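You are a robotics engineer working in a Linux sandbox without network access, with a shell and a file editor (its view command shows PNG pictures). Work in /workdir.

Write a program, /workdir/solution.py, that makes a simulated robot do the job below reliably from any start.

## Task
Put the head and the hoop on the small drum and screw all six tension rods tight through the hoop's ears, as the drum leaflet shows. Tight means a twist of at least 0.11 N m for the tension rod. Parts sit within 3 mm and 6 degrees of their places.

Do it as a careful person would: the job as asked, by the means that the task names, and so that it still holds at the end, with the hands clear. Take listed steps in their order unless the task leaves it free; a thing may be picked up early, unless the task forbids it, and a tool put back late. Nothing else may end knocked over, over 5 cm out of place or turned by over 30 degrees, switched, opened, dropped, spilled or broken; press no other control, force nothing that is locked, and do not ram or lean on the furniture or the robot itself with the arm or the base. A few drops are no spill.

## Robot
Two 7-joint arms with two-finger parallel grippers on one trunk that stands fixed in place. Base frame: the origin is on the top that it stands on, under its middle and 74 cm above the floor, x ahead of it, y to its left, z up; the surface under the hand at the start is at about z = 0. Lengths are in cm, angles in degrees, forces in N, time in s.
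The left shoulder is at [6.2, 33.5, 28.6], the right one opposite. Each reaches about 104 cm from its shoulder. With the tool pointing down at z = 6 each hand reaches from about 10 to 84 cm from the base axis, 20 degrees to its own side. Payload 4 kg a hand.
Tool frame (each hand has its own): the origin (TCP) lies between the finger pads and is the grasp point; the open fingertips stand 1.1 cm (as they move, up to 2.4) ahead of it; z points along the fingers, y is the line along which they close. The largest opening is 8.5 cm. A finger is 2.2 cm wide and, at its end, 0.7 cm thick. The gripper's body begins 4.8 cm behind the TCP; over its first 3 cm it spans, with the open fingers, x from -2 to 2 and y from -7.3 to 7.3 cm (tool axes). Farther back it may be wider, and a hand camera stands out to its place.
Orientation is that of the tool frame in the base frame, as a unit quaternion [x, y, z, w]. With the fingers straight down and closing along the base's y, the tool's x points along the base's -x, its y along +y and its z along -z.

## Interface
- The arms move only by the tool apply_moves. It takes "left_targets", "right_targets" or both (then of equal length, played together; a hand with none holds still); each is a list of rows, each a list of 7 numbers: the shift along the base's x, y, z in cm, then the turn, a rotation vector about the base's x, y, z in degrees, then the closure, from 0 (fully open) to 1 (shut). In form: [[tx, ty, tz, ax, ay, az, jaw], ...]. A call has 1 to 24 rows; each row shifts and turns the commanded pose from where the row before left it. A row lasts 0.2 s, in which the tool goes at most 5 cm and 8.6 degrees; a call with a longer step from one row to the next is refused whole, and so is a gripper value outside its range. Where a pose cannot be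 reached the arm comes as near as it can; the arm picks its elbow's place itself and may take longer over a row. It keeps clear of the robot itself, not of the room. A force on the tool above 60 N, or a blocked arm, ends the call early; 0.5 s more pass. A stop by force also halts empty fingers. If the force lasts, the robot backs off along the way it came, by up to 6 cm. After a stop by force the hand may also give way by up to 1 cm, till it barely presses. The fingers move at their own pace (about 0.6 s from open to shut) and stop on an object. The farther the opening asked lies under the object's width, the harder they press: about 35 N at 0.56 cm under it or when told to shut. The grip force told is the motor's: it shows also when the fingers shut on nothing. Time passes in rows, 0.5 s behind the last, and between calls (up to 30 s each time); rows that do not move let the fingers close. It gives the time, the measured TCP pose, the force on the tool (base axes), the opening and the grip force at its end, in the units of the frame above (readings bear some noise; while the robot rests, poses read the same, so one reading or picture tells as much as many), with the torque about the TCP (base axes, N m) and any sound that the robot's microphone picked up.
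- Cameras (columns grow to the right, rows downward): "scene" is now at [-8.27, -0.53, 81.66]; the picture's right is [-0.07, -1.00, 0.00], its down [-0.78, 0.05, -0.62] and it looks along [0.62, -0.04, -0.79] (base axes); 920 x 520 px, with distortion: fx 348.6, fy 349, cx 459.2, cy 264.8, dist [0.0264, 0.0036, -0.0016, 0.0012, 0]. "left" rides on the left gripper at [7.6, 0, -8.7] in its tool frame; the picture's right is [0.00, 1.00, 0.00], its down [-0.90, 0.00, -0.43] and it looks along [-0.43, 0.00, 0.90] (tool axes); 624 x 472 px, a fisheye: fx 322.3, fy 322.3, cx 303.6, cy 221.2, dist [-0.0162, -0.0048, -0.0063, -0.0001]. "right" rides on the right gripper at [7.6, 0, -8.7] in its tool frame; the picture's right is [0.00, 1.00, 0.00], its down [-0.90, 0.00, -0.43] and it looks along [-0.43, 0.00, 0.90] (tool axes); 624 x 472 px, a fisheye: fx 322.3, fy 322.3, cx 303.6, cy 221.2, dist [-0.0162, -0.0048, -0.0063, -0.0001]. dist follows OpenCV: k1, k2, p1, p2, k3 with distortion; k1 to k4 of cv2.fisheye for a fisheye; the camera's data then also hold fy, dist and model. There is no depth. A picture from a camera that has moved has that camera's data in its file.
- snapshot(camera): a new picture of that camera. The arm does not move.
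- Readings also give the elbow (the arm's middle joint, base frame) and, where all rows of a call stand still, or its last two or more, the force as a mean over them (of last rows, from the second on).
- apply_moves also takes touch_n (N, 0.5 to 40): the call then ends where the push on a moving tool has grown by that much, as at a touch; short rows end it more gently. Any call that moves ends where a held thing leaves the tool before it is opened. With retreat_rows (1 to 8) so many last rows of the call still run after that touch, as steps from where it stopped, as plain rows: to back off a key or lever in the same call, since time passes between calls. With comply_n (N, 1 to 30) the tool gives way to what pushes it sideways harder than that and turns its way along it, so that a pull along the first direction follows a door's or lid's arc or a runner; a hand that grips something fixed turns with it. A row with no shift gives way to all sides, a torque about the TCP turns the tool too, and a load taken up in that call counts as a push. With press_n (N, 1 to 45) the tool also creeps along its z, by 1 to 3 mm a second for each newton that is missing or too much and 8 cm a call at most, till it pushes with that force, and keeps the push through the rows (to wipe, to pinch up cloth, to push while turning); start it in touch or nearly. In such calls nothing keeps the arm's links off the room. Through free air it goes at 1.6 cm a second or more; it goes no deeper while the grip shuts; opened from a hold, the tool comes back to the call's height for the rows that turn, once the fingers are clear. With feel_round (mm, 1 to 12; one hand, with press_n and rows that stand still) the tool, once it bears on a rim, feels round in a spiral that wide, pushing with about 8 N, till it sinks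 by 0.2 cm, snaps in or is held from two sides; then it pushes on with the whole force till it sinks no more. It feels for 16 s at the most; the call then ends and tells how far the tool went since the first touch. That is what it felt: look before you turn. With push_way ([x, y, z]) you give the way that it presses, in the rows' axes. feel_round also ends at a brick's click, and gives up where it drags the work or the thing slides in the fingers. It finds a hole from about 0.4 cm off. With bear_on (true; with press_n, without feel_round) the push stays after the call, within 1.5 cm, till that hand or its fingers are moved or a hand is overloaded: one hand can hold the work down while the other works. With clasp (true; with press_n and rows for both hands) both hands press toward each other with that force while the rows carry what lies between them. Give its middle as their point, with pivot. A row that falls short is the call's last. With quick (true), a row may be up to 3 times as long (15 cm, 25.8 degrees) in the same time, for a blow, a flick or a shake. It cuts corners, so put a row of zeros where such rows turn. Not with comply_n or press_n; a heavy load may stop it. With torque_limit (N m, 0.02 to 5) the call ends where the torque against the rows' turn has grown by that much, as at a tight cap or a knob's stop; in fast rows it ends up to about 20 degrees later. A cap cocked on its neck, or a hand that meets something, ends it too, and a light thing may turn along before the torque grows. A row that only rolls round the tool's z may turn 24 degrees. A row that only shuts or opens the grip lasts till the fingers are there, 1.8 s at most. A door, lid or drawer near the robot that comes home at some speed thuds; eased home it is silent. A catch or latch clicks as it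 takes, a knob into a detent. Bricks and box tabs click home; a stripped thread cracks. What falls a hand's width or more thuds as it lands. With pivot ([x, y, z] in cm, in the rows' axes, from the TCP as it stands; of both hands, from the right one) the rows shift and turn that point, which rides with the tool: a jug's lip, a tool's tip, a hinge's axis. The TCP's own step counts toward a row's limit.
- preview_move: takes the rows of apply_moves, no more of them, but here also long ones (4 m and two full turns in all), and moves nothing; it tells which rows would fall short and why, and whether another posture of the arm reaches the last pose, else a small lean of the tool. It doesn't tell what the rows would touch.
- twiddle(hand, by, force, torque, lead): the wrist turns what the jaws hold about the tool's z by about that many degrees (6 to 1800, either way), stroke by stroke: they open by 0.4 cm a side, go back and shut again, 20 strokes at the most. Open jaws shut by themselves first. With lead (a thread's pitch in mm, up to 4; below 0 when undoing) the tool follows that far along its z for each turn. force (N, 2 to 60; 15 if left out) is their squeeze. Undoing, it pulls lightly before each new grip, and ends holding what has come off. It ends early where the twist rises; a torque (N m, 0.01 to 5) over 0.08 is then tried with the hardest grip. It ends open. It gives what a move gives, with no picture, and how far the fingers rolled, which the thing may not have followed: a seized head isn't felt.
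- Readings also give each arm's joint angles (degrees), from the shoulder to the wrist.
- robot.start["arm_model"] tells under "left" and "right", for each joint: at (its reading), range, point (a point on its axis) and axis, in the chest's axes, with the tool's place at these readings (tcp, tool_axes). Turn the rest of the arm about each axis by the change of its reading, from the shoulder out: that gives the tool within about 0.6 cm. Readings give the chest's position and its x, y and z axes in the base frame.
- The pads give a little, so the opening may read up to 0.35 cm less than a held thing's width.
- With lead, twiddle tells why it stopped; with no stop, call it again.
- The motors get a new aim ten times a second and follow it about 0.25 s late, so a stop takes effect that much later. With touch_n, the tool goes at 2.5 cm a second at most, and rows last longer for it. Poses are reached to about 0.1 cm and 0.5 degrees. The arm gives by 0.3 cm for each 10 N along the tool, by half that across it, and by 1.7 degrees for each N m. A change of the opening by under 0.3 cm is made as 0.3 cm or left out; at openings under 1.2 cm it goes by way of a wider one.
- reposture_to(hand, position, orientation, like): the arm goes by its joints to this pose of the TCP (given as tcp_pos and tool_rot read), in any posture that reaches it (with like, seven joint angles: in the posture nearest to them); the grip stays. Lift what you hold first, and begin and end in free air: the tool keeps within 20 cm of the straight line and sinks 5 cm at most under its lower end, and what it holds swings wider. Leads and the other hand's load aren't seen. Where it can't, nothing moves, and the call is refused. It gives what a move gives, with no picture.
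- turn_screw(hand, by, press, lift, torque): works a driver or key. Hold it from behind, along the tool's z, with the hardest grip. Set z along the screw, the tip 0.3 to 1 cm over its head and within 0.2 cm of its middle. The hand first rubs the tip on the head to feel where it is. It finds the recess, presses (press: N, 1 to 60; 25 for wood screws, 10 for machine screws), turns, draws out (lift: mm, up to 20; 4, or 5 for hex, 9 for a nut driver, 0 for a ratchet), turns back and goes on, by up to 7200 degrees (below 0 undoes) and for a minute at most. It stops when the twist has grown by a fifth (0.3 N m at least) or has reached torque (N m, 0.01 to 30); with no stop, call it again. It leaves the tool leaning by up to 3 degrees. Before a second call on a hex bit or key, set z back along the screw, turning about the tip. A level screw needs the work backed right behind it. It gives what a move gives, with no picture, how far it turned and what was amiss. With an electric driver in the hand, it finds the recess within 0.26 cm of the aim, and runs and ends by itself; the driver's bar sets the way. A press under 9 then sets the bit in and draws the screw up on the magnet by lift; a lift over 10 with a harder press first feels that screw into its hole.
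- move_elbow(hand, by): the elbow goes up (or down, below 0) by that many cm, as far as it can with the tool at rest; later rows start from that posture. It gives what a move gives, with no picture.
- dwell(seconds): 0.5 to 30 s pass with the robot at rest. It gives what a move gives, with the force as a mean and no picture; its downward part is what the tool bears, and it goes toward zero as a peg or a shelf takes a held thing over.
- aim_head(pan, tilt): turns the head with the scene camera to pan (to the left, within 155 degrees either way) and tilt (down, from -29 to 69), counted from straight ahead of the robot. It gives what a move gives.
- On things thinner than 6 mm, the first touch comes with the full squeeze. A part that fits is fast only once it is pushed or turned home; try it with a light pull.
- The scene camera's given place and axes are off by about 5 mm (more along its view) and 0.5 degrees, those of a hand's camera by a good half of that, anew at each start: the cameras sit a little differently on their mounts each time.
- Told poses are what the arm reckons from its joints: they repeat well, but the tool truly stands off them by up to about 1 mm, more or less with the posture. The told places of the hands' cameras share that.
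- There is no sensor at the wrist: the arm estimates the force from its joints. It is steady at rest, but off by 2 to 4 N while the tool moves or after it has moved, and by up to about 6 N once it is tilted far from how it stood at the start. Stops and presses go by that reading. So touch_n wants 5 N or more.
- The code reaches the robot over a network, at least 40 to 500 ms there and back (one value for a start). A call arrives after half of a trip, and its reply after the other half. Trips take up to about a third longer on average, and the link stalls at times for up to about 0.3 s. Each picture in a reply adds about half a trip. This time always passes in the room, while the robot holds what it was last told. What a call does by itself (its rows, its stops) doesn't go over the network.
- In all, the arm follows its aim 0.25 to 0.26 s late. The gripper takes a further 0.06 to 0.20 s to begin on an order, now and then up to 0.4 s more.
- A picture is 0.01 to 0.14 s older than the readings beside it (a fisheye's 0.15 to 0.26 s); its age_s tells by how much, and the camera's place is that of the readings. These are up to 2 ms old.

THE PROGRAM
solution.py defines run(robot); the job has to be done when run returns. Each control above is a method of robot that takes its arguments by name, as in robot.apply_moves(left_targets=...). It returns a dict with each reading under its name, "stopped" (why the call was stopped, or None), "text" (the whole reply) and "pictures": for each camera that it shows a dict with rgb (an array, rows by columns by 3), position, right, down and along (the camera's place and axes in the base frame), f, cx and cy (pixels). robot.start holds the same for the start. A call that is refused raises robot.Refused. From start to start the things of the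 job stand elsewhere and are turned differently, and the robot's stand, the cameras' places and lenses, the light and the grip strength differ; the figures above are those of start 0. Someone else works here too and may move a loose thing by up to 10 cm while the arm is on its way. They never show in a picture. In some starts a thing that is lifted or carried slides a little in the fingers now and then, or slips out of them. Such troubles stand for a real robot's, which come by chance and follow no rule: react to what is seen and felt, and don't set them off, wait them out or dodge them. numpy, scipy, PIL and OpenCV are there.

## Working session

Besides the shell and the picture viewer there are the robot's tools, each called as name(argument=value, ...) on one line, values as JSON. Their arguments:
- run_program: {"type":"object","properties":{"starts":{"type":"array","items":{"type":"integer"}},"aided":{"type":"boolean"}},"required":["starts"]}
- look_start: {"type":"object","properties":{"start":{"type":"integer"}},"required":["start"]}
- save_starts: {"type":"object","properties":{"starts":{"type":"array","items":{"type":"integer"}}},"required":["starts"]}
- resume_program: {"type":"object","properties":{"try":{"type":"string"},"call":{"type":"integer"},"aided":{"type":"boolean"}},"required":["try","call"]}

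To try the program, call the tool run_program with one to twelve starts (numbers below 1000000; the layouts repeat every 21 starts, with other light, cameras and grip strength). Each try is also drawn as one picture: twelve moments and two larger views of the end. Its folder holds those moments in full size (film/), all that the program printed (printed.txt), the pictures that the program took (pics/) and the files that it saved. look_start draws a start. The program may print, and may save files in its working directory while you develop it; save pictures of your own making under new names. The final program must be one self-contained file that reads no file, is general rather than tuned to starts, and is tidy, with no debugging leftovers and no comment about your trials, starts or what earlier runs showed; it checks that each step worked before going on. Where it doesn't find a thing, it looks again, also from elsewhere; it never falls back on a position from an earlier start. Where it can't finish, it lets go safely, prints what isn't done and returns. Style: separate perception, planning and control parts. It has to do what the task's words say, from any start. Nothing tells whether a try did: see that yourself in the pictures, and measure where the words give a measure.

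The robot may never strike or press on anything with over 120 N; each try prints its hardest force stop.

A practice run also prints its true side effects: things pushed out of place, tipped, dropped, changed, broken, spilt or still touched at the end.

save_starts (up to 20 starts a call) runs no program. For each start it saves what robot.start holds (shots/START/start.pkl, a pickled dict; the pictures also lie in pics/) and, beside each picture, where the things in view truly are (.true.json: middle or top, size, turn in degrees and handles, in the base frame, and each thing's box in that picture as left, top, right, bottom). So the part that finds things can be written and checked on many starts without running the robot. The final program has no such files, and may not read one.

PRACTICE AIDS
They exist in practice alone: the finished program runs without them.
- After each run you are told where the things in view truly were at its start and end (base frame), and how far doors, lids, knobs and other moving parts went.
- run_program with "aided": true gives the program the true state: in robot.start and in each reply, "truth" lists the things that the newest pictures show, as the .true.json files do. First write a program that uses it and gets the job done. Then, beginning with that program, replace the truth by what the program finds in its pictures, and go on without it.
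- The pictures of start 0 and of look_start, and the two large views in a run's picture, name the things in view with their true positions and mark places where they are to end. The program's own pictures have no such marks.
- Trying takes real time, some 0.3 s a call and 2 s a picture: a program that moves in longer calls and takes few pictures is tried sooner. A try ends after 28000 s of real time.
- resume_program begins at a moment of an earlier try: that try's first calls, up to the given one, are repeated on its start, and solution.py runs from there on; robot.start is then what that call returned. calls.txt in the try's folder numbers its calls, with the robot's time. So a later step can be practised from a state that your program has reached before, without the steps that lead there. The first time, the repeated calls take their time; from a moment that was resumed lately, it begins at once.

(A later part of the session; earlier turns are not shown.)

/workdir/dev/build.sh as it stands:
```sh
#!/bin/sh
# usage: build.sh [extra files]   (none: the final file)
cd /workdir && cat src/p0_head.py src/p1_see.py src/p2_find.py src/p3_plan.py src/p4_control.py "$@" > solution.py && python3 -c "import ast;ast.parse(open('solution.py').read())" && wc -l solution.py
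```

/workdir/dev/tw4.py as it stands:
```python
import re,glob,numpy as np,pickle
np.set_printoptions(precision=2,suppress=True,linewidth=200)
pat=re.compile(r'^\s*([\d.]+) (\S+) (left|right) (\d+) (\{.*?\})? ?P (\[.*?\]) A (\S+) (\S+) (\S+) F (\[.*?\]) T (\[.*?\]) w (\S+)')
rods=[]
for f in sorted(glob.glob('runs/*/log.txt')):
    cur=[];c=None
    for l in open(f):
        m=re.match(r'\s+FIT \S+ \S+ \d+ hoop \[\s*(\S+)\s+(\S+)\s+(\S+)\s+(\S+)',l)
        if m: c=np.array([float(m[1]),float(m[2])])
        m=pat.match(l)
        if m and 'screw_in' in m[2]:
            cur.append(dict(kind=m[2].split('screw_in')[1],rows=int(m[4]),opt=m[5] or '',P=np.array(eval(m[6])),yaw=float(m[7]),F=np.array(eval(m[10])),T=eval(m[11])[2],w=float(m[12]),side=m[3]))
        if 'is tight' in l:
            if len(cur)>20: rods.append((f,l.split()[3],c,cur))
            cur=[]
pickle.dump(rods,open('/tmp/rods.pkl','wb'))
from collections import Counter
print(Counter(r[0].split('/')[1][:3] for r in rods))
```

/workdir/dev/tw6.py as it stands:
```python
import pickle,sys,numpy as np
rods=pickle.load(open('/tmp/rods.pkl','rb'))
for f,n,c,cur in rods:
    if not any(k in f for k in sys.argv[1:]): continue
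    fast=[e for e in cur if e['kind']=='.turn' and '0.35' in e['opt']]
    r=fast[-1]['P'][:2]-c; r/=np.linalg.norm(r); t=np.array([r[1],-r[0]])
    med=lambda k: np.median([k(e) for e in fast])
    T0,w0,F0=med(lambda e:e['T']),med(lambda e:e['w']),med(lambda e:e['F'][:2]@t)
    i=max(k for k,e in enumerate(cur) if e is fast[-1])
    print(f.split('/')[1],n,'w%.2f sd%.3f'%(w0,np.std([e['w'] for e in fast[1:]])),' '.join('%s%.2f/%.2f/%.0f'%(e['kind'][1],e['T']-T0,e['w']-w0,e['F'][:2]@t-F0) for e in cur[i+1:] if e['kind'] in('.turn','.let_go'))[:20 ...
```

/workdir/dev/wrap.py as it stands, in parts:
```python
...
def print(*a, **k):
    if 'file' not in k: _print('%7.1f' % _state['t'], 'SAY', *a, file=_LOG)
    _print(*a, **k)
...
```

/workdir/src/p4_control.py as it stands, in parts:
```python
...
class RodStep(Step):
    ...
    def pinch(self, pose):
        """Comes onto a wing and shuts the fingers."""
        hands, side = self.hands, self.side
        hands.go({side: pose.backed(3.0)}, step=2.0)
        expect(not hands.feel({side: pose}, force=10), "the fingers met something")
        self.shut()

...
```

run_program(starts=[62,55,37,69,68,73], aided=true)

```text
start 62: the program ran to its end; ended at 1242 s after 617 calls; force stops 0; side effects: none; picture: runs/038_start62/film.png
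truly, at the start (base frame, cm): drum head middle [42.0, -32.0, 4.5], turned 90.0 degrees; drum hoop middle [42.0, 19.0, 2.1], turned 90.0 degrees; tension rod middle [58.8, -21.5, 4.7], turned -180.0 degrees; tension rod middle [58.8, -28.0, 4.7], turned -180.0 degrees; tension rod middle [58.8, -34.5, 4.7], turned -180.0 degrees; tension rod middle [58.8, 8.5, 4.7], turned -180.0 degrees; tension rod middle [58.8, 15.0, 4.7], turned -180.0 degrees; tension rod middle [58.8, 21.5, 4.7], turned -180.0 degrees; small drum shell middle [45.0, -6.5, 5.3], turned 90.0 degrees; small drum tray middle [47.0, -6.5, 2.5], turned 90.0 degrees; drum leaflet middle [17.1, -2.2, 13.3], turned 92.0 degrees
truly, at the end (base frame, cm): drum head middle [45.0, -6.3, 9.0], turned 88.0 degrees; drum hoop middle [45.0, -6.3, 10.1], turned 88.0 degrees; tension rod middle [44.7, -15.6, 9.6], turned 88.0 degrees; tension rod middle [52.9, -11.2, 9.6], turned 88.0 degrees; tension rod middle [36.8, -10.7, 9.6], turned 88.0 degrees; tension rod middle [45.3, 3.0, 9.6], turned -92.0 degrees; tension rod middle [53.2, -1.9, 9.6], turned -91.0 degrees; tension rod middle [37.1, -1.4, 9.6], turned -92.0 degrees; small drum shell middle [45.0, -6.3, 5.3], turned 88.0 degrees; small drum tray middle [47.0, -6.5, 2.5], turned 90.0 degrees; drum leaflet middle [17.1, -2.2, 13.3], turned 92.0 degrees; reel deck zero button middle [54.2, -72.5, 15.4], slid to -0.0 (shut 0.0, open 0.2)
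truly, parts that move: reel deck zero button slides from 0 (shut) to 2 (open) mm: -0 at the start, -0 to -0 on the way, -0 at the end; reel deck stop button slides from 0 (shut) to 2 (open) mm: -0 at the start, -0 to -0 on the way, -0 at the end; reel deck play button slides from 0 (shut) to 2 (open) mm: -0 at the start, -0 to -0 on the way, -0 at the end; reel deck wind button slides from 0 (shut) to 2 (open) mm: -0 at the start, -0 to -0 on the way, -0 at the end; reel deck rewind button slides from 0 (shut) to 2 (open) mm: -0 at the start, -0 to -0 on the way, -0 at the end
Trouble while putting the hoop on: the hoop is not where it was seen
Rod 1 is tight: it has borne 0.46 N m.
Rod 2 is tight: it has borne 0.50 N m.
Rod 3 is tight: it has borne 0.47 N m.
Rod 4 is tight: it has borne 0.55 N m.
Rod 5 is tight: it has borne 0.46 N m.
Rod 6 is tight: it has borne 0.45 N m.
The drum is assembled.

start 55: the program ran to its end; ended at 1218 s after 628 calls; force stops 0; side effects: none; picture: runs/038_start55/film.png
truly, at the start (base frame, cm): drum head middle [47.0, -27.0, 4.5], turned 90.0 degrees; drum hoop middle [47.0, 24.0, 2.1], turned 90.0 degrees; tension rod middle [63.8, -16.5, 4.7], turned -180.0 degrees; tension rod middle [63.8, -23.0, 4.7], turned -180.0 degrees; tension rod middle [63.8, -29.5, 4.7], turned -180.0 degrees; tension rod middle [63.8, 13.5, 4.7], turned -180.0 degrees; tension rod middle [63.8, 20.0, 4.7], turned -180.0 degrees; tension rod middle [63.8, 26.5, 4.7], turned -180.0 degrees; small drum shell middle [50.0, -1.5, 5.3], turned 90.0 degrees; small drum tray middle [52.0, -1.5, 2.5], turned 90.0 degrees; drum leaflet middle [20.7, -3.2, 13.3], turned 85.0 degrees
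truly, at the end (base frame, cm): drum head middle [50.0, -1.4, 9.0], turned 83.0 degrees; drum hoop middle [50.0, -1.4, 10.1], turned 83.0 degrees; tension rod middle [49.0, -10.7, 9.6], turned 84.0 degrees; tension rod middle [57.5, -7.0, 9.6], turned 84.0 degrees; tension rod middle [41.5, -5.1, 9.6], turned 84.0 degrees; tension rod middle [51.1, 7.8, 9.6], turned -97.0 degrees; tension rod middle [58.6, 2.3, 9.6], turned -97.0 degrees; tension rod middle [42.6, 4.1, 9.6], turned -96.0 degrees; small drum shell middle [50.1, -1.4, 5.3], turned 83.0 degrees; small drum tray middle [52.0, -1.5, 2.5], turned 90.0 degrees; drum leaflet middle [20.7, -3.2, 13.3], turned 85.0 degrees; reel deck zero button middle [59.2, -67.5, 15.4], slid to -0.0 (shut 0.0, open 0.2)
truly, parts that move: reel deck zero button slides from 0 (shut) to 2 (open) mm: -0 at the start, -0 to -0 on the way, -0 at the end; reel deck stop button slides from 0 (shut) to 2 (open) mm: -0 at the start, -0 to -0 on the way, -0 at the end; reel deck play button slides from 0 (shut) to 2 (open) mm: -0 at the start, -0 to -0 on the way, -0 at the end; reel deck wind button slides from 0 (shut) to 2 (open) mm: -0 at the start, -0 to -0 on the way, -0 at the end; reel deck rewind button slides from 0 (shut) to 2 (open) mm: -0 at the start, -0 to -0 on the way, -0 at the end
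Rod 1 is tight: it has borne 0.47 N m.
Rod 2 is tight: it has borne 0.42 N m.
Rod 3 is tight: it has borne 0.42 N m.
Rod 4 is tight: it has borne 0.55 N m.
Rod 5 is tight: it has borne 0.46 N m.
Rod 6 is tight: it has borne 0.59 N m.
The drum is assembled.

start 37: the program ran to its end; ended at 1310 s after 626 calls; force stops 0; side effects: none; picture: runs/038_start37/film.png
truly, at the start (base frame, cm): drum head middle [47.0, -27.0, 4.5], turned 90.0 degrees; drum hoop middle [47.0, 24.0, 2.1], turned 90.0 degrees; tension rod middle [63.8, -16.5, 4.7], turned -180.0 degrees; tension rod middle [63.8, -23.0, 4.7], turned -180.0 degrees; tension rod middle [63.8, -29.5, 4.7], turned -180.0 degrees; tension rod middle [63.8, 13.5, 4.7], turned -180.0 degrees; tension rod middle [63.8, 20.0, 4.7], turned -180.0 degrees; tension rod middle [63.8, 26.5, 4.7], turned -180.0 degrees; small drum shell middle [50.0, -1.5, 5.3], turned 90.0 degrees; drum leaflet middle [20.3, 6.4, 13.3], turned 89.0 degrees; reel deck zero button middle [59.2, -67.5, 15.4], slid to -0.0 (shut 0.0, open 0.2); small drum tray middle [52.0, -1.5, 2.5], turned 90.0 degrees; reel deck stop button middle [63.4, -67.5, 15.4], slid to -0.0 (shut 0.0, open 0.2); reel deck play button middle [67.6, -67.5, 15.4], slid to -0.0 (shut 0.0, open 0.2); reel deck wind button middle [71.8, -67.5, 15.4], slid to -0.0 (shut 0.0, open 0.2); reel deck rewind button middle [76.0, -67.5, 15.4], slid to -0.0 (shut 0.0, open 0.2)
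truly, at the end (base frame, cm): drum head middle [50.1, -1.6, 9.0], turned 85.0 degrees; drum hoop middle [50.1, -1.6, 10.1], turned 84.0 degrees; tension rod middle [49.1, -10.8, 9.6], turned 66.0 degrees; tension rod middle [57.6, -7.1, 9.6], turned 84.0 degrees; tension rod middle [41.6, -5.3, 9.6], turned 84.0 degrees; tension rod middle [51.2, 7.7, 9.6], turned -97.0 degrees; tension rod middle [58.7, 2.2, 9.6], turned -97.0 degrees; tension rod middle [42.7, 3.9, 9.6], turned -96.0 degrees; small drum shell middle [50.1, -1.6, 5.3], turned 84.0 degrees; small drum tray middle [52.0, -1.5, 2.5], turned 90.0 degrees; drum leaflet middle [20.3, 6.4, 13.3], turned 89.0 degrees; reel deck zero button middle [59.2, -67.5, 15.4], slid to -0.0 (shut 0.0, open 0.2)
truly, parts that move: reel deck zero button slides from 0 (shut) to 2 (open) mm: -0 at the start, -0 to -0 on the way, -0 at the end; reel deck stop button slides from 0 (shut) to 2 (open) mm: -0 at the start, -0 to -0 on the way, -0 at the end; reel deck play button slides from 0 (shut) to 2 (open) mm: -0 at the start, -0 to -0 on the way, -0 at the end; reel deck wind button slides from 0 (shut) to 2 (open) mm: -0 at the start, -0 to -0 on the way, -0 at the end; reel deck rewind button slides from 0 (shut) to 2 (open) mm: -0 at the start, -0 to -0 on the way, -0 at the end
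Rod 1 is tight: it has borne 0.60 N m.
Rod 2 is tight: it has borne 0.50 N m.
Rod 3 is tight: it has borne 0.47 N m.
Rod 4 is tight: it has borne 0.50 N m.
Rod 5 is tight: it has borne 0.39 N m.
Rod 6 is tight: it has borne 0.52 N m.
The drum is assembled.

start 69: the program ran to its end; ended at 1324 s after 620 calls; force stops 0; side effects: none; picture: runs/038_start69/film.png
truly, at the start (base frame, cm): drum head middle [47.0, -37.0, 4.5], turned 90.0 degrees; drum hoop middle [47.0, 14.0, 2.1], turned 90.0 degrees; tension rod middle [63.8, -26.5, 4.7], turned -180.0 degrees; tension rod middle [63.8, -33.0, 4.7], turned -180.0 degrees; tension rod middle [63.8, -39.5, 4.7], turned -180.0 degrees; tension rod middle [63.8, 3.5, 4.7], turned -180.0 degrees; tension rod middle [63.8, 10.0, 4.7], turned -180.0 degrees; tension rod middle [63.8, 16.5, 4.7], turned -180.0 degrees; small drum shell middle [50.0, -11.5, 5.3], turned 90.0 degrees; small drum tray middle [52.0, -11.5, 2.5], turned 90.0 degrees; drum leaflet middle [19.4, -3.2, 13.3], turned 98.0 degrees
truly, at the end (base frame, cm): drum head middle [50.0, -11.3, 9.0], turned 84.0 degrees; drum hoop middle [50.0, -11.3, 10.1], turned 84.0 degrees; tension rod middle [49.0, -20.6, 9.6], turned 84.0 degrees; tension rod middle [57.5, -16.8, 9.6], turned 84.0 degrees; tension rod middle [41.5, -15.1, 9.6], turned 84.0 degrees; tension rod middle [51.0, -2.1, 9.6], turned -96.0 degrees; tension rod middle [58.5, -7.6, 9.6], turned -96.0 degrees; tension rod middle [42.5, -5.8, 9.6], turned -96.0 degrees; small drum shell middle [50.0, -11.3, 5.3], turned 84.0 degrees; small drum tray middle [52.0, -11.5, 2.5], turned 90.0 degrees; drum leaflet middle [19.4, -3.2, 13.3], turned 98.0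 degrees; reel deck zero button middle [59.2, -77.5, 15.4], slid to -0.0 (shut 0.0, open 0.2)
truly, parts that move: reel deck zero button slides from 0 (shut) to 2 (open) mm: -0 at the start, -0 to -0 on the way, -0 at the end; reel deck stop button slides from 0 (shut) to 2 (open) mm: -0 at the start, -0 to -0 on the way, -0 at the end
Rod 1 is tight: it has borne 0.46 N m.
Rod 2 is tight: it has borne 0.56 N m.
Rod 3 is tight: it has borne 0.53 N m.
Rod 4 is tight: it has borne 0.47 N m.
Rod 5 is tight: it has borne 0.51 N m.
Rod 6 is tight: it has borne 0.57 N m.
The drum is assembled.

start 68: the program ran to its end; ended at 1165 s after 602 calls; force stops 0; side effects: none; picture: runs/038_start68/film.png
truly, at the start (base frame, cm): drum head middle [47.0, -17.0, 4.5], turned 90.0 degrees; drum hoop middle [47.0, 34.0, 2.1], turned 90.0 degrees; tension rod middle [63.8, -6.5, 4.7], turned -180.0 degrees; tension rod middle [63.8, -13.0, 4.7], turned -180.0 degrees; tension rod middle [63.8, -19.5, 4.7], turned -180.0 degrees; tension rod middle [63.8, 23.5, 4.7], turned -180.0 degrees; tension rod middle [63.8, 30.0, 4.7], turned -180.0 degrees; tension rod middle [63.8, 36.5, 4.7], turned -180.0 degrees; drum leaflet middle [19.9, 0.9, 13.3], turned 100.0 degrees; small drum shell middle [50.0, 8.5, 5.3], turned 90.0 degrees; small drum tray middle [52.0, 8.5, 2.5], turned 90.0 degrees
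truly, at the end (base frame, cm): drum head middle [49.9, 8.4, 9.0], turned 84.0 degrees; drum hoop middle [50.0, 8.4, 10.1], turned 84.0 degrees; tension rod middle [49.0, -0.9, 9.6], turned 84.0 degrees; tension rod middle [57.5, 3.0, 9.6], turned 84.0 degrees; tension rod middle [41.5, 4.5, 9.6], turned 84.0 degrees; tension rod middle [50.8, 17.6, 9.6], turned -95.0 degrees; tension rod middle [58.4, 12.2, 9.6], turned -95.0 degrees; tension rod middle [42.4, 13.8, 9.6], turned -96.0 degrees; small drum shell middle [49.9, 8.4, 5.3], turned 84.0 degrees; small drum tray middle [52.0, 8.5, 2.5], turned 90.0 degrees; drum leaflet middle [19.9, 0.9, 13.3], turned 100.0 degrees; reel deck zero button middle [59.2, -57.5, 15.4], slid to -0.0 (shut 0.0, open 0.2)
truly, parts that move: reel deck zero button slides from 0 (shut) to 2 (open) mm: -0 at the start, -0 to -0 on the way, -0 at the end; reel deck stop button slides from 0 (shut) to 2 (open) mm: -0 at the start, -0 to -0 on the way, -0 at the end; reel deck play button slides from 0 (shut) to 2 (open) mm: -0 at the start, -0 to -0 on the way, -0 at the end; reel deck wind button slides from 0 (shut) to 2 (open) mm: -0 at the start, -0 to -0 on the way, -0 at the end; reel deck rewind button slides from 0 (shut) to 2 (open) mm: -0 at the start, -0 to -0 on the way, -0 at the end
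Rod 1 is tight: it has borne 0.47 N m.
Rod 2 is tight: it has borne 0.48 N m.
Rod 3 is tight: it has borne 0.50 N m.
Rod 4 is tight: it has borne 0.50 N m.
Rod 5 is tight: it has borne 0.45 N m.
Rod 6 is tight: it has borne 0.58 N m.
The drum is assembled.

start 73: the program ran to its end; ended at 1214 s after 616 calls; force stops 0; side effects: none; picture: runs/038_start73/film.png
truly, at the start (base frame, cm): drum head middle [42.0, -32.0, 4.5], turned 90.0 degrees; drum hoop middle [42.0, 19.0, 2.1], turned 90.0 degrees; tension rod middle [58.8, -21.5, 4.7], turned -180.0 degrees; tension rod middle [58.8, -28.0, 4.7], turned -180.0 degrees; tension rod middle [58.8, -34.5, 4.7], turned -180.0 degrees; tension rod middle [58.8, 8.5, 4.7], turned -180.0 degrees; tension rod middle [58.8, 15.0, 4.7], turned -180.0 degrees; tension rod middle [58.8, 21.5, 4.7], turned -180.0 degrees; small drum shell middle [45.0, -6.5, 5.3], turned 90.0 degrees; small drum tray middle [47.0, -6.5, 2.5], turned 90.0 degrees; drum leaflet middle [16.8, -1.1, 13.3], turned 91.0 degrees
truly, at the end (base frame, cm): drum head middle [45.2, -6.6, 9.0], turned 81.0 degrees; drum hoop middle [45.2, -6.6, 10.1], turned 81.0 degrees; tension rod middle [43.7, -15.7, 9.6], turned 81.0 degrees; tension rod middle [36.5, -9.9, 9.6], turned 81.0 degrees; tension rod middle [52.4, -12.4, 9.6], turned 81.0 degrees; tension rod middle [46.7, 2.6, 9.6], turned -99.0 degrees; tension rod middle [53.9, -3.3, 9.6], turned -99.0 degrees; tension rod middle [38.0, -0.7, 9.6], turned -98.0 degrees; small drum shell middle [45.2, -6.6, 5.3], turned 81.0 degrees; small drum tray middle [47.0, -6.5, 2.5], turned 90.0 degrees; drum leaflet middle [16.8, -1.1, 13.3], turned 91.0 degrees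; reel deck zero button middle [54.2, -72.5, 15.4], slid to -0.0 (shut 0.0, open 0.2)
truly, parts that move: reel deck zero button slides from 0 (shut) to 2 (open) mm: -0 at the start, -0 to -0 on the way, -0 at the end; reel deck stop button slides from 0 (shut) to 2 (open) mm: -0 at the start, -0 to -0 on the way, -0 at the end; reel deck play button slides from 0 (shut) to 2 (open) mm: -0 at the start, -0 to -0 on the way, -0 at the end; reel deck wind button slides from 0 (shut) to 2 (open) mm: -0 at the start, -0 to -0 on the way, -0 at the end; reel deck rewind button slides from 0 (shut) to 2 (open) mm: -0 at the start, -0 to -0 on the way, -0 at the end
Trouble while putting the hoop on: the hoop is not where it was seen
Rod 1 is tight: it has borne 0.69 N m.
Rod 2 is tight: it has borne 0.44 N m.
Rod 3 is tight: it has borne 0.43 N m.
Rod 4 is tight: it has borne 0.41 N m.
Rod 5 is tight: it has borne 0.45 N m.
Rod 6 is tight: it has borne 0.51 N m.
The drum is assembled.
```

```bash
cd /workdir; for r in runs/038*/log.txt; do python3 - "$r" <<'EOF'
import sys,re,numpy as np
f=sys.argv[1]; full=[];light=[]
for l in open(f):
    m=re.match(r'^\s*([\d.]+) (\S+) (left|right) .* w (\S+) G (\S+)',l)
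    if m and m[2].endswith('pick_up.pinch.shut'): full.append(float(m[5]))
    if m and m[2].endswith('screw_in.turn'): light.append(float(m[5]))
print(f, 'full %.1f'%np.median(full), 'while turning', np.round(np.percentile(light,[0,5,50,100]),1))
EOF
done; python3 dev/tw4.py >/dev/null; python3 dev/tw6.py 038_start37 038_start62; for s in 62 73; do grep -B8 -A6 'SAY Trouble' runs/038_start$s/log.txt | grep -E 'FIT|SAY' | cut -c1-220; done
```

```text
runs/038_start37/log.txt full 44.1 while turning [32.5 33.4 34.3 44.3]
runs/038_start55/log.txt full 22.6 while turning [19.2 22.1 22.8 23.6]
runs/038_start62/log.txt full 22.1 while turning [ 2.8  3.9 21.7 22.4]
runs/038_start68/log.txt full 43.8 while turning [32.8 33.4 34.3 44.3]
runs/038_start69/log.txt full 30.9 while turning [23.7 24.6 30.8 31.5]
runs/038_start73/log.txt full 44.8 while turning [33.8 34.1 35.2 45.2]
038_start37 1 w0.80 sd0.000 t0.15/0.00/1 t0.18/0.00/1 t0.26/0.00/-0 t0.38/0.04/2 t0.55/0.04/2 l-0.04/2.99/0
038_start37 2 w0.80 sd0.000 t0.02/0.00/-2 t0.07/0.00/-0 t0.05/0.00/0 t0.16/0.00/2 t0.04/0.00/1 t0.05/0.00/-0 t0.11/0.00/-0 t0.16/0.00/2 t0.13/0.00/2 t0.10/0.00/2 t0.16/0.00/1 t0.23/0.00/1 t0.17/0.00/2 t0.25/0.00/0 t0.27/0.00/-2 
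038_start37 3 w0.80 sd0.000 t0.15/0.00/1 t0.18/0.00/2 t0.18/0.00/2 t0.35/0.04/4 t0.39/0.04/5 l-0.08/2.99/-1
038_start37 4 w0.80 sd0.000 t0.14/0.00/-1 t0.20/0.00/-2 t0.44/0.04/-2 l-0.06/2.99/-3
038_start37 5 w0.80 sd0.000 t0.10/0.00/2 t0.18/0.00/2 t0.30/0.00/1 t0.48/0.04/2 l0.09/2.99/-0
038_start37 6 w0.80 sd0.000 t0.07/0.00/-2 t0.21/0.00/-1 t0.27/0.00/-0 t0.42/0.04/0 l-0.10/2.99/1
038_start62 1 w0.80 sd0.000 t0.16/0.00/-1 t0.09/0.00/-1 t0.23/0.00/-1 t0.36/0.04/1 t0.44/0.04/1 l-0.02/3.04/-0
038_start62 2 w0.80 sd0.000 t0.10/0.00/0 t0.14/0.00/0 t0.17/0.04/-0 t0.42/0.04/0 l-0.08/3.04/-2
038_start62 3 w0.80 sd0.000 t0.25/0.00/1 t0.20/0.00/1 t0.23/0.00/2 t0.43/0.04/2 l-0.04/3.04/0
038_start62 4 w0.80 sd0.000 t0.17/0.00/2 t0.15/0.00/2 t0.33/0.04/2 t0.54/0.04/2 l-0.01/3.04/-1
038_start62 5 w0.80 sd0.000 t0.14/0.00/-2 t0.10/0.00/-1 t0.39/0.04/-1 l-0.07/3.00/0
038_start62 6 w0.80 sd0.000 t0.20/0.00/2 t0.15/0.00/1 t0.29/0.04/1 t0.45/0.04/-0 l0.00/3.04/-0
    FIT follow 0.2s 19 hoop [ 41.99  19.01   3.11 -30.05  -0.04  -0.02] ear 60/60 eye 86/86 flange 24/24 top 245/259 ERR [-0.01  0.01 -0.04] yaw -0.0 tilt 0
    FIT follow 0.1s 20 hoop [ 41.6   18.29   3.42 -28.9   -0.11  -0.52] ear 4/39 eye 1/54 flange 2/37 top 4/198 ERR [0.4  5.79 0.27] yaw 0.1 tilt 0
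  139.9 SAY Trouble while putting the hoop on: the hoop is not where it was seen
    FIT follow 0.2s 19 hoop [41.99 19.03  3.11 29.99 -0.02 -0.13] ear 62/62 eye 86/86 flange 24/24 top 245/259 ERR [-0.01  0.03 -0.04] yaw -0.0 tilt 0
    FIT follow 0.1s 20 hoop [41.45 18.62  3.32 30.09  0.14  0.1 ] ear 3/39 eye 3/54 flange 1/38 top 5/198 ERR [-5.85  5.53  0.17] yaw 0.1 tilt 0
  136.7 SAY Trouble while putting the hoop on: the hoop is not where it was seen
```

```bash
cd /workdir; awk '/SAY Rod 1/{f=1} f{print} /SAY Rod 2/{exit}' runs/038_start37/log.txt | grep -v OFF | sed -E 's/ J7.*//' | tail -32 | cut -c1-210; grep -E 'FIT.* hoop ' runs/038_start37/log.txt | tail -22 | cut -c1-100
```

```text
  522.0 FitRod.screw_in.turn.regrip right 15  P [49.83, -10.78, 13.97] A -110.0 0.2 -0.0 F [-0.5, -0.8, 1.1] T [0.05, -0.06, 0.04] w 3.79 G 0.0
  523.5 FitRod.screw_in.turn.regrip.grip_to_screw.shut right 1  P [49.85, -10.83, 14.04] A -110.2 -0.0 -0.2 F [-0.8, -2.8, 1.7] T [0.08, -0.15, -0.01] w 0.8 G 33.2
  527.7 FitRod.screw_in.turn right 15 {'torque_limit': 0.35} P [49.78, -10.99, 13.97] A 69.6 0.2 -0.3 F [-1.3, -4.9, -0.5] T [0.12, 0.15, 0.16] w 0.8 G 33.7
  529.5 FitRod.screw_in.turn.regrip right 1  P [49.78, -10.98, 13.97] A 69.6 0.2 -0.3 F [0.3, -0.5, -1.4] T [0.17, 0.16, 0.19] w 3.79 G 0.0
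  530.5 FitRod.screw_in.turn.regrip right 1  P [49.78, -10.99, 13.97] A 69.6 0.2 -0.3 F [0.3, -0.6, -1.4] T [0.18, 0.17, 0.19] w 3.79 G 0.2
  534.3 FitRod.screw_in.turn.regrip right 15  P [49.78, -10.76, 14.04] A -110.0 0.1 -0.1 F [0.4, -1.2, 0.0] T [0.16, 0.14, 0.1] w 3.79 G 0.1
  535.8 FitRod.screw_in.turn.regrip.grip_to_screw.shut right 1  P [49.82, -10.77, 14.03] A -110.2 0.2 -0.0 F [3.5, -0.5, -0.1] T [0.13, 0.15, 0.06] w 0.8 G 34.2
  539.3 FitRod.screw_in.turn right 13 {'torque_limit': 0.35} P [49.75, -11.1, 13.98] A 100.2 0.4 0.1 F [-0.5, -6.5, 0.9] T [0.42, 0.18, 0.2] w 0.8 G 33.9
  541.8 FitRod.screw_in.turn right 8 {'torque_limit': 0.4} P [49.74, -11.12, 13.96] A 89.0 0.2 -0.1 F [1.4, -5.4, 0.4] T [-0.17, 0.27, 0.13] w 0.8 G 34.2
  542.8 FitRod.screw_in.turn right 1  P [49.75, -11.11, 13.96] A 88.1 0.2 0.1 F [-0.3, -5.3, 0.4] T [-0.1, 0.13, 0.18] w 0.8 G 34.3
  543.8 FitRod.screw_in.turn right 1  P [49.74, -11.1, 13.96] A 87.0 0.4 0.1 F [-0.7, -6.2, 0.8] T [0.06, 0.06, 0.16] w 0.8 G 33.8
  544.8 FitRod.screw_in.turn right 1  P [49.73, -11.1, 13.96] A 85.9 0.5 -0.0 F [-2.2, -7.1, 1.7] T [0.56, -0.06, 0.27] w 0.8 G 34.5
  545.8 FitRod.screw_in.turn right 1  P [49.73, -11.1, 13.96] A 85.2 0.4 0.1 F [-1.5, -6.4, 0.3] T [0.08, -0.01, 0.15] w 0.8 G 34.1
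  546.8 FitRod.screw_in.turn right 1  P [49.72, -11.1, 13.96] A 84.0 0.2 -0.1 F [-0.4, -6.4, 0.5] T [0.1, 0.17, 0.16] w 0.8 G 34.4
  547.8 FitRod.screw_in.turn right 1  P [49.7, -11.1, 13.96] A 83.0 0.3 -0.2 F [-0.2, -5.6, 0.6] T [0.05, 0.23, 0.22] w 0.8 G 34.3
  548.8 FitRod.screw_in.turn right 1  P [49.71, -11.1, 13.96] A 82.3 0.3 0.1 F [-2.7, -6.9, 1.3] T [0.05, 0.16, 0.27] w 0.8 G 34.6
  549.8 FitRod.screw_in.turn right 1  P [49.71, -11.09, 13.96] A 81.2 0.4 -0.1 F [-2.3, -6.2, 1.3] T [0.05, 0.22, 0.24] w 0.8 G 33.9
  550.8 FitRod.screw_in.turn right 1  P [49.72, -11.09, 13.96] A 80.2 0.4 0.2 F [-2.5, -6.8, 1.8] T [-0.01, 0.16, 0.21] w 0.8 G 34.9
  551.8 FitRod.screw_in.turn right 1  P [49.7, -11.09, 13.96] A 79.1 0.4 0.0 F [-1.9, -6.2, 2.7] T [0.0, 0.3, 0.27] w 0.8 G 34.6
  552.8 FitRod.screw_in.turn right 1  P [49.7, -11.09, 13.96] A 78.2 0.4 0.0 F [-1.8, -6.1, 1.7] T [-0.05, 0.36, 0.34] w 0.8 G 34.3
  553.8 FitRod.screw_in.turn right 1  P [49.71, -11.09, 13.96] A 77.3 0.3 0.1 F [-2.3, -6.3, 1.2] T [-0.07, 0.32, 0.28] w 0.8 G 33.7
  555.4 FitRod.screw_in.turn right 4 {'torque_limit': 0.3} P [49.7, -11.08, 13.95] A 69.8 0.6 -0.0 F [-0.9, -6.7, -0.3] T [-0.19, 0.17, 0.36] w 0.8 G 33.3
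  557.2 FitRod.screw_in.turn.regrip right 1  P [49.7, -11.07, 13.95] A 69.9 0.6 -0.0 F [0.7, -0.6, -1.6] T [0.04, 0.01, 0.12] w 3.79 G 0.1
  558.2 FitRod.screw_in.turn.regrip right 1  P [49.7, -11.08, 13.95] A 69.9 0.6 -0.0 F [0.6, -0.7, -1.5] T [0.04, 0.0, 0.12] w 3.79 G 0.0
  562.0 FitRod.screw_in.turn.regrip right 15  P [49.76, -10.72, 13.97] A -110.0 -0.1 -0.2 F [0.6, -0.9, -1.9] T [0.11, 0.17, -0.04] w 3.79 G 0.0
  563.5 FitRod.screw_in.turn.regrip.grip_to_screw.shut right 1  P [49.79, -10.83, 14.02] A -110.1 -0.2 0.0 F [1.1, -3.4, -1.6] T [0.09, 0.24, 0.22] w 0.8 G 33.9
  564.5 FitRod.screw_in.turn right 1  P [49.79, -10.83, 14.02] A -110.8 -0.1 -0.1 F [1.3, -4.3, -1.5] T [0.25, 0.23, 0.38] w 0.8 G 33.8
  565.5 FitRod.screw_in.turn right 1  P [49.72, -10.84, 14.03] A -111.6 -0.2 0.0 F [-1.5, -4.8, -0.7] T [0.38, -0.03, 0.55] w 0.8 G 33.6
  566.5 FitRod.screw_in.turn right 1  P [49.7, -10.83, 14.03] A -112.0 -0.1 -0.1 F [-2.6, -4.9, 0.7] T [0.47, -0.04, 0.54] w 0.84 G 34.3
  567.7 FitRod.screw_in.let_go right 1  P [49.8, -10.79, 14.02] A -113.1 -0.1 -0.1 F [-0.1, -2.1, 0.8] T [0.24, -0.05, 0.04] w 3.79 G 0.1
  569.3 FitRod.rise right 4  P [49.81, -10.79, 21.59] A -113.2 0.2 -0.0 F [0.6, -1.5, -0.3] T [0.31, 0.3, 0.05] w 3.79 G 0.0
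  569.3 SAY Rod 2 is tight: it has borne 0.50 N m.
    FIT find_ring 0.2s 18 hoop [ 47.05  24.     3.1  -29.98   0.     0.  ] ear 62/62 eye 88/88 flang
    FIT follow 0.2s 19 hoop [ 46.99  23.98   3.14 -29.99  -0.14   0.06] ear 58/58 eye 86/86 flange 1
    FIT follow 0.1s 20 hoop [ 47.    24.03   3.13 -29.94   0.08  -0.13] ear 39/39 eye 53/54 flange 4
    FIT find_held_hoop 0.2s 21 hoop [ 47.09  24.04  16.45 -30.33  -0.61  -0.49] ear 21/22 eye 22/37 
    FIT find_held_hoop 0.2s 22 hoop [ 49.98  -1.63  16.84 -29.43   0.99   1.1 ] ear 19/22 eye 22/36 
    FIT find_held_hoop 0.2s 23 hoop [ 49.85  -1.45  12.51 -29.41  -0.27  -0.5 ] ear 19/22 eye 23/36 
    FIT follow 0.2s 24 hoop [ 50.05  -1.61  11.16 -30.4   -0.09  -0.01] ear 62/62 eye 81/81 flange 9
    FIT follow 0.2s 27 hoop [ 50.08  -1.6   11.1  -30.46   0.     0.  ] ear 22/22 eye 36/36 flange 1
    FIT follow 0.0s 28 hoop [ 50.09  -1.63  11.1  -30.42   0.     0.  ] ear 30/33 eye 48/48 flange 2
    FIT follow 0.3s 31 hoop [ 50.07  -1.56  11.1  -31.32   0.     0.  ] ear 22/22 eye 36/36 flange 2
    FIT follow 0.0s 32 hoop [ 50.05  -1.49  11.1  -31.3    0.     0.  ] ear 33/33 eye 47/47 flange 2
    FIT follow 0.2s 35 hoop [ 50.1   -1.73  11.1  -32.77   0.     0.  ] ear 23/23 eye 27/30 flange 2
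    FIT follow 0.0s 36 hoop [ 50.07  -1.76  11.1  -32.83   0.     0.  ] ear 26/29 eye 27/31 flange 2
    FIT follow 0.2s 39 hoop [ 50.03  -1.73  11.1  -34.25   0.     0.  ] ear 22/26 eye 23/27 flange 3
    FIT follow 0.0s 40 hoop [ 50.01  -1.72  11.1  -34.05   0.     0.  ] ear 24/26 eye 17/21 flange 2
    FIT follow 0.2s 43 hoop [ 50.24  -1.78  11.1  -34.03   0.     0.  ] ear 20/21 eye 18/18 flange 3
    FIT follow 0.0s 44 hoop [ 50.25  -1.77  11.1  -33.94   0.     0.  ] ear 25/28 eye 16/22 flange 2
    FIT follow 0.2s 47 hoop [ 50.19  -1.64  11.1  -34.89   0.     0.  ] ear 19/19 eye 18/18 flange 2
    FIT follow 0.1s 48 hoop [ 50.19  -1.67  11.1  -35.04   0.     0.  ] ear 20/21 eye 8/11 flange 27
    FIT find_drum 0.3s 50 hoop [50.06 -1.63 11.1  24.04  0.    0.  ] ear 40/44 eye 27/72 flange 50/5
    FIT follow 0.2s 51 hoop [ 50.11  -1.63  11.18 -36.1   -0.02  -0.19] ear 22/24 flange 13/13 top 2
```

```bash
cd /workdir; cp -r src dev/old/src_039; dev/build.sh; python3 dev/unused.py; cp solution.py dev/old/final_039.py; grep -nE 'open\(|truth|pickle|import ' solution.py
```

```text
1839 solution.py
once: []
attrs never read: set()
long: []
1840
7:import copy
8:from dataclasses import dataclass, replace
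9:from functools import partial
11:import cv2
12:import numpy as np
13:from scipy.optimize import least_squares
14:from scipy.spatial.transform import Rotation
```

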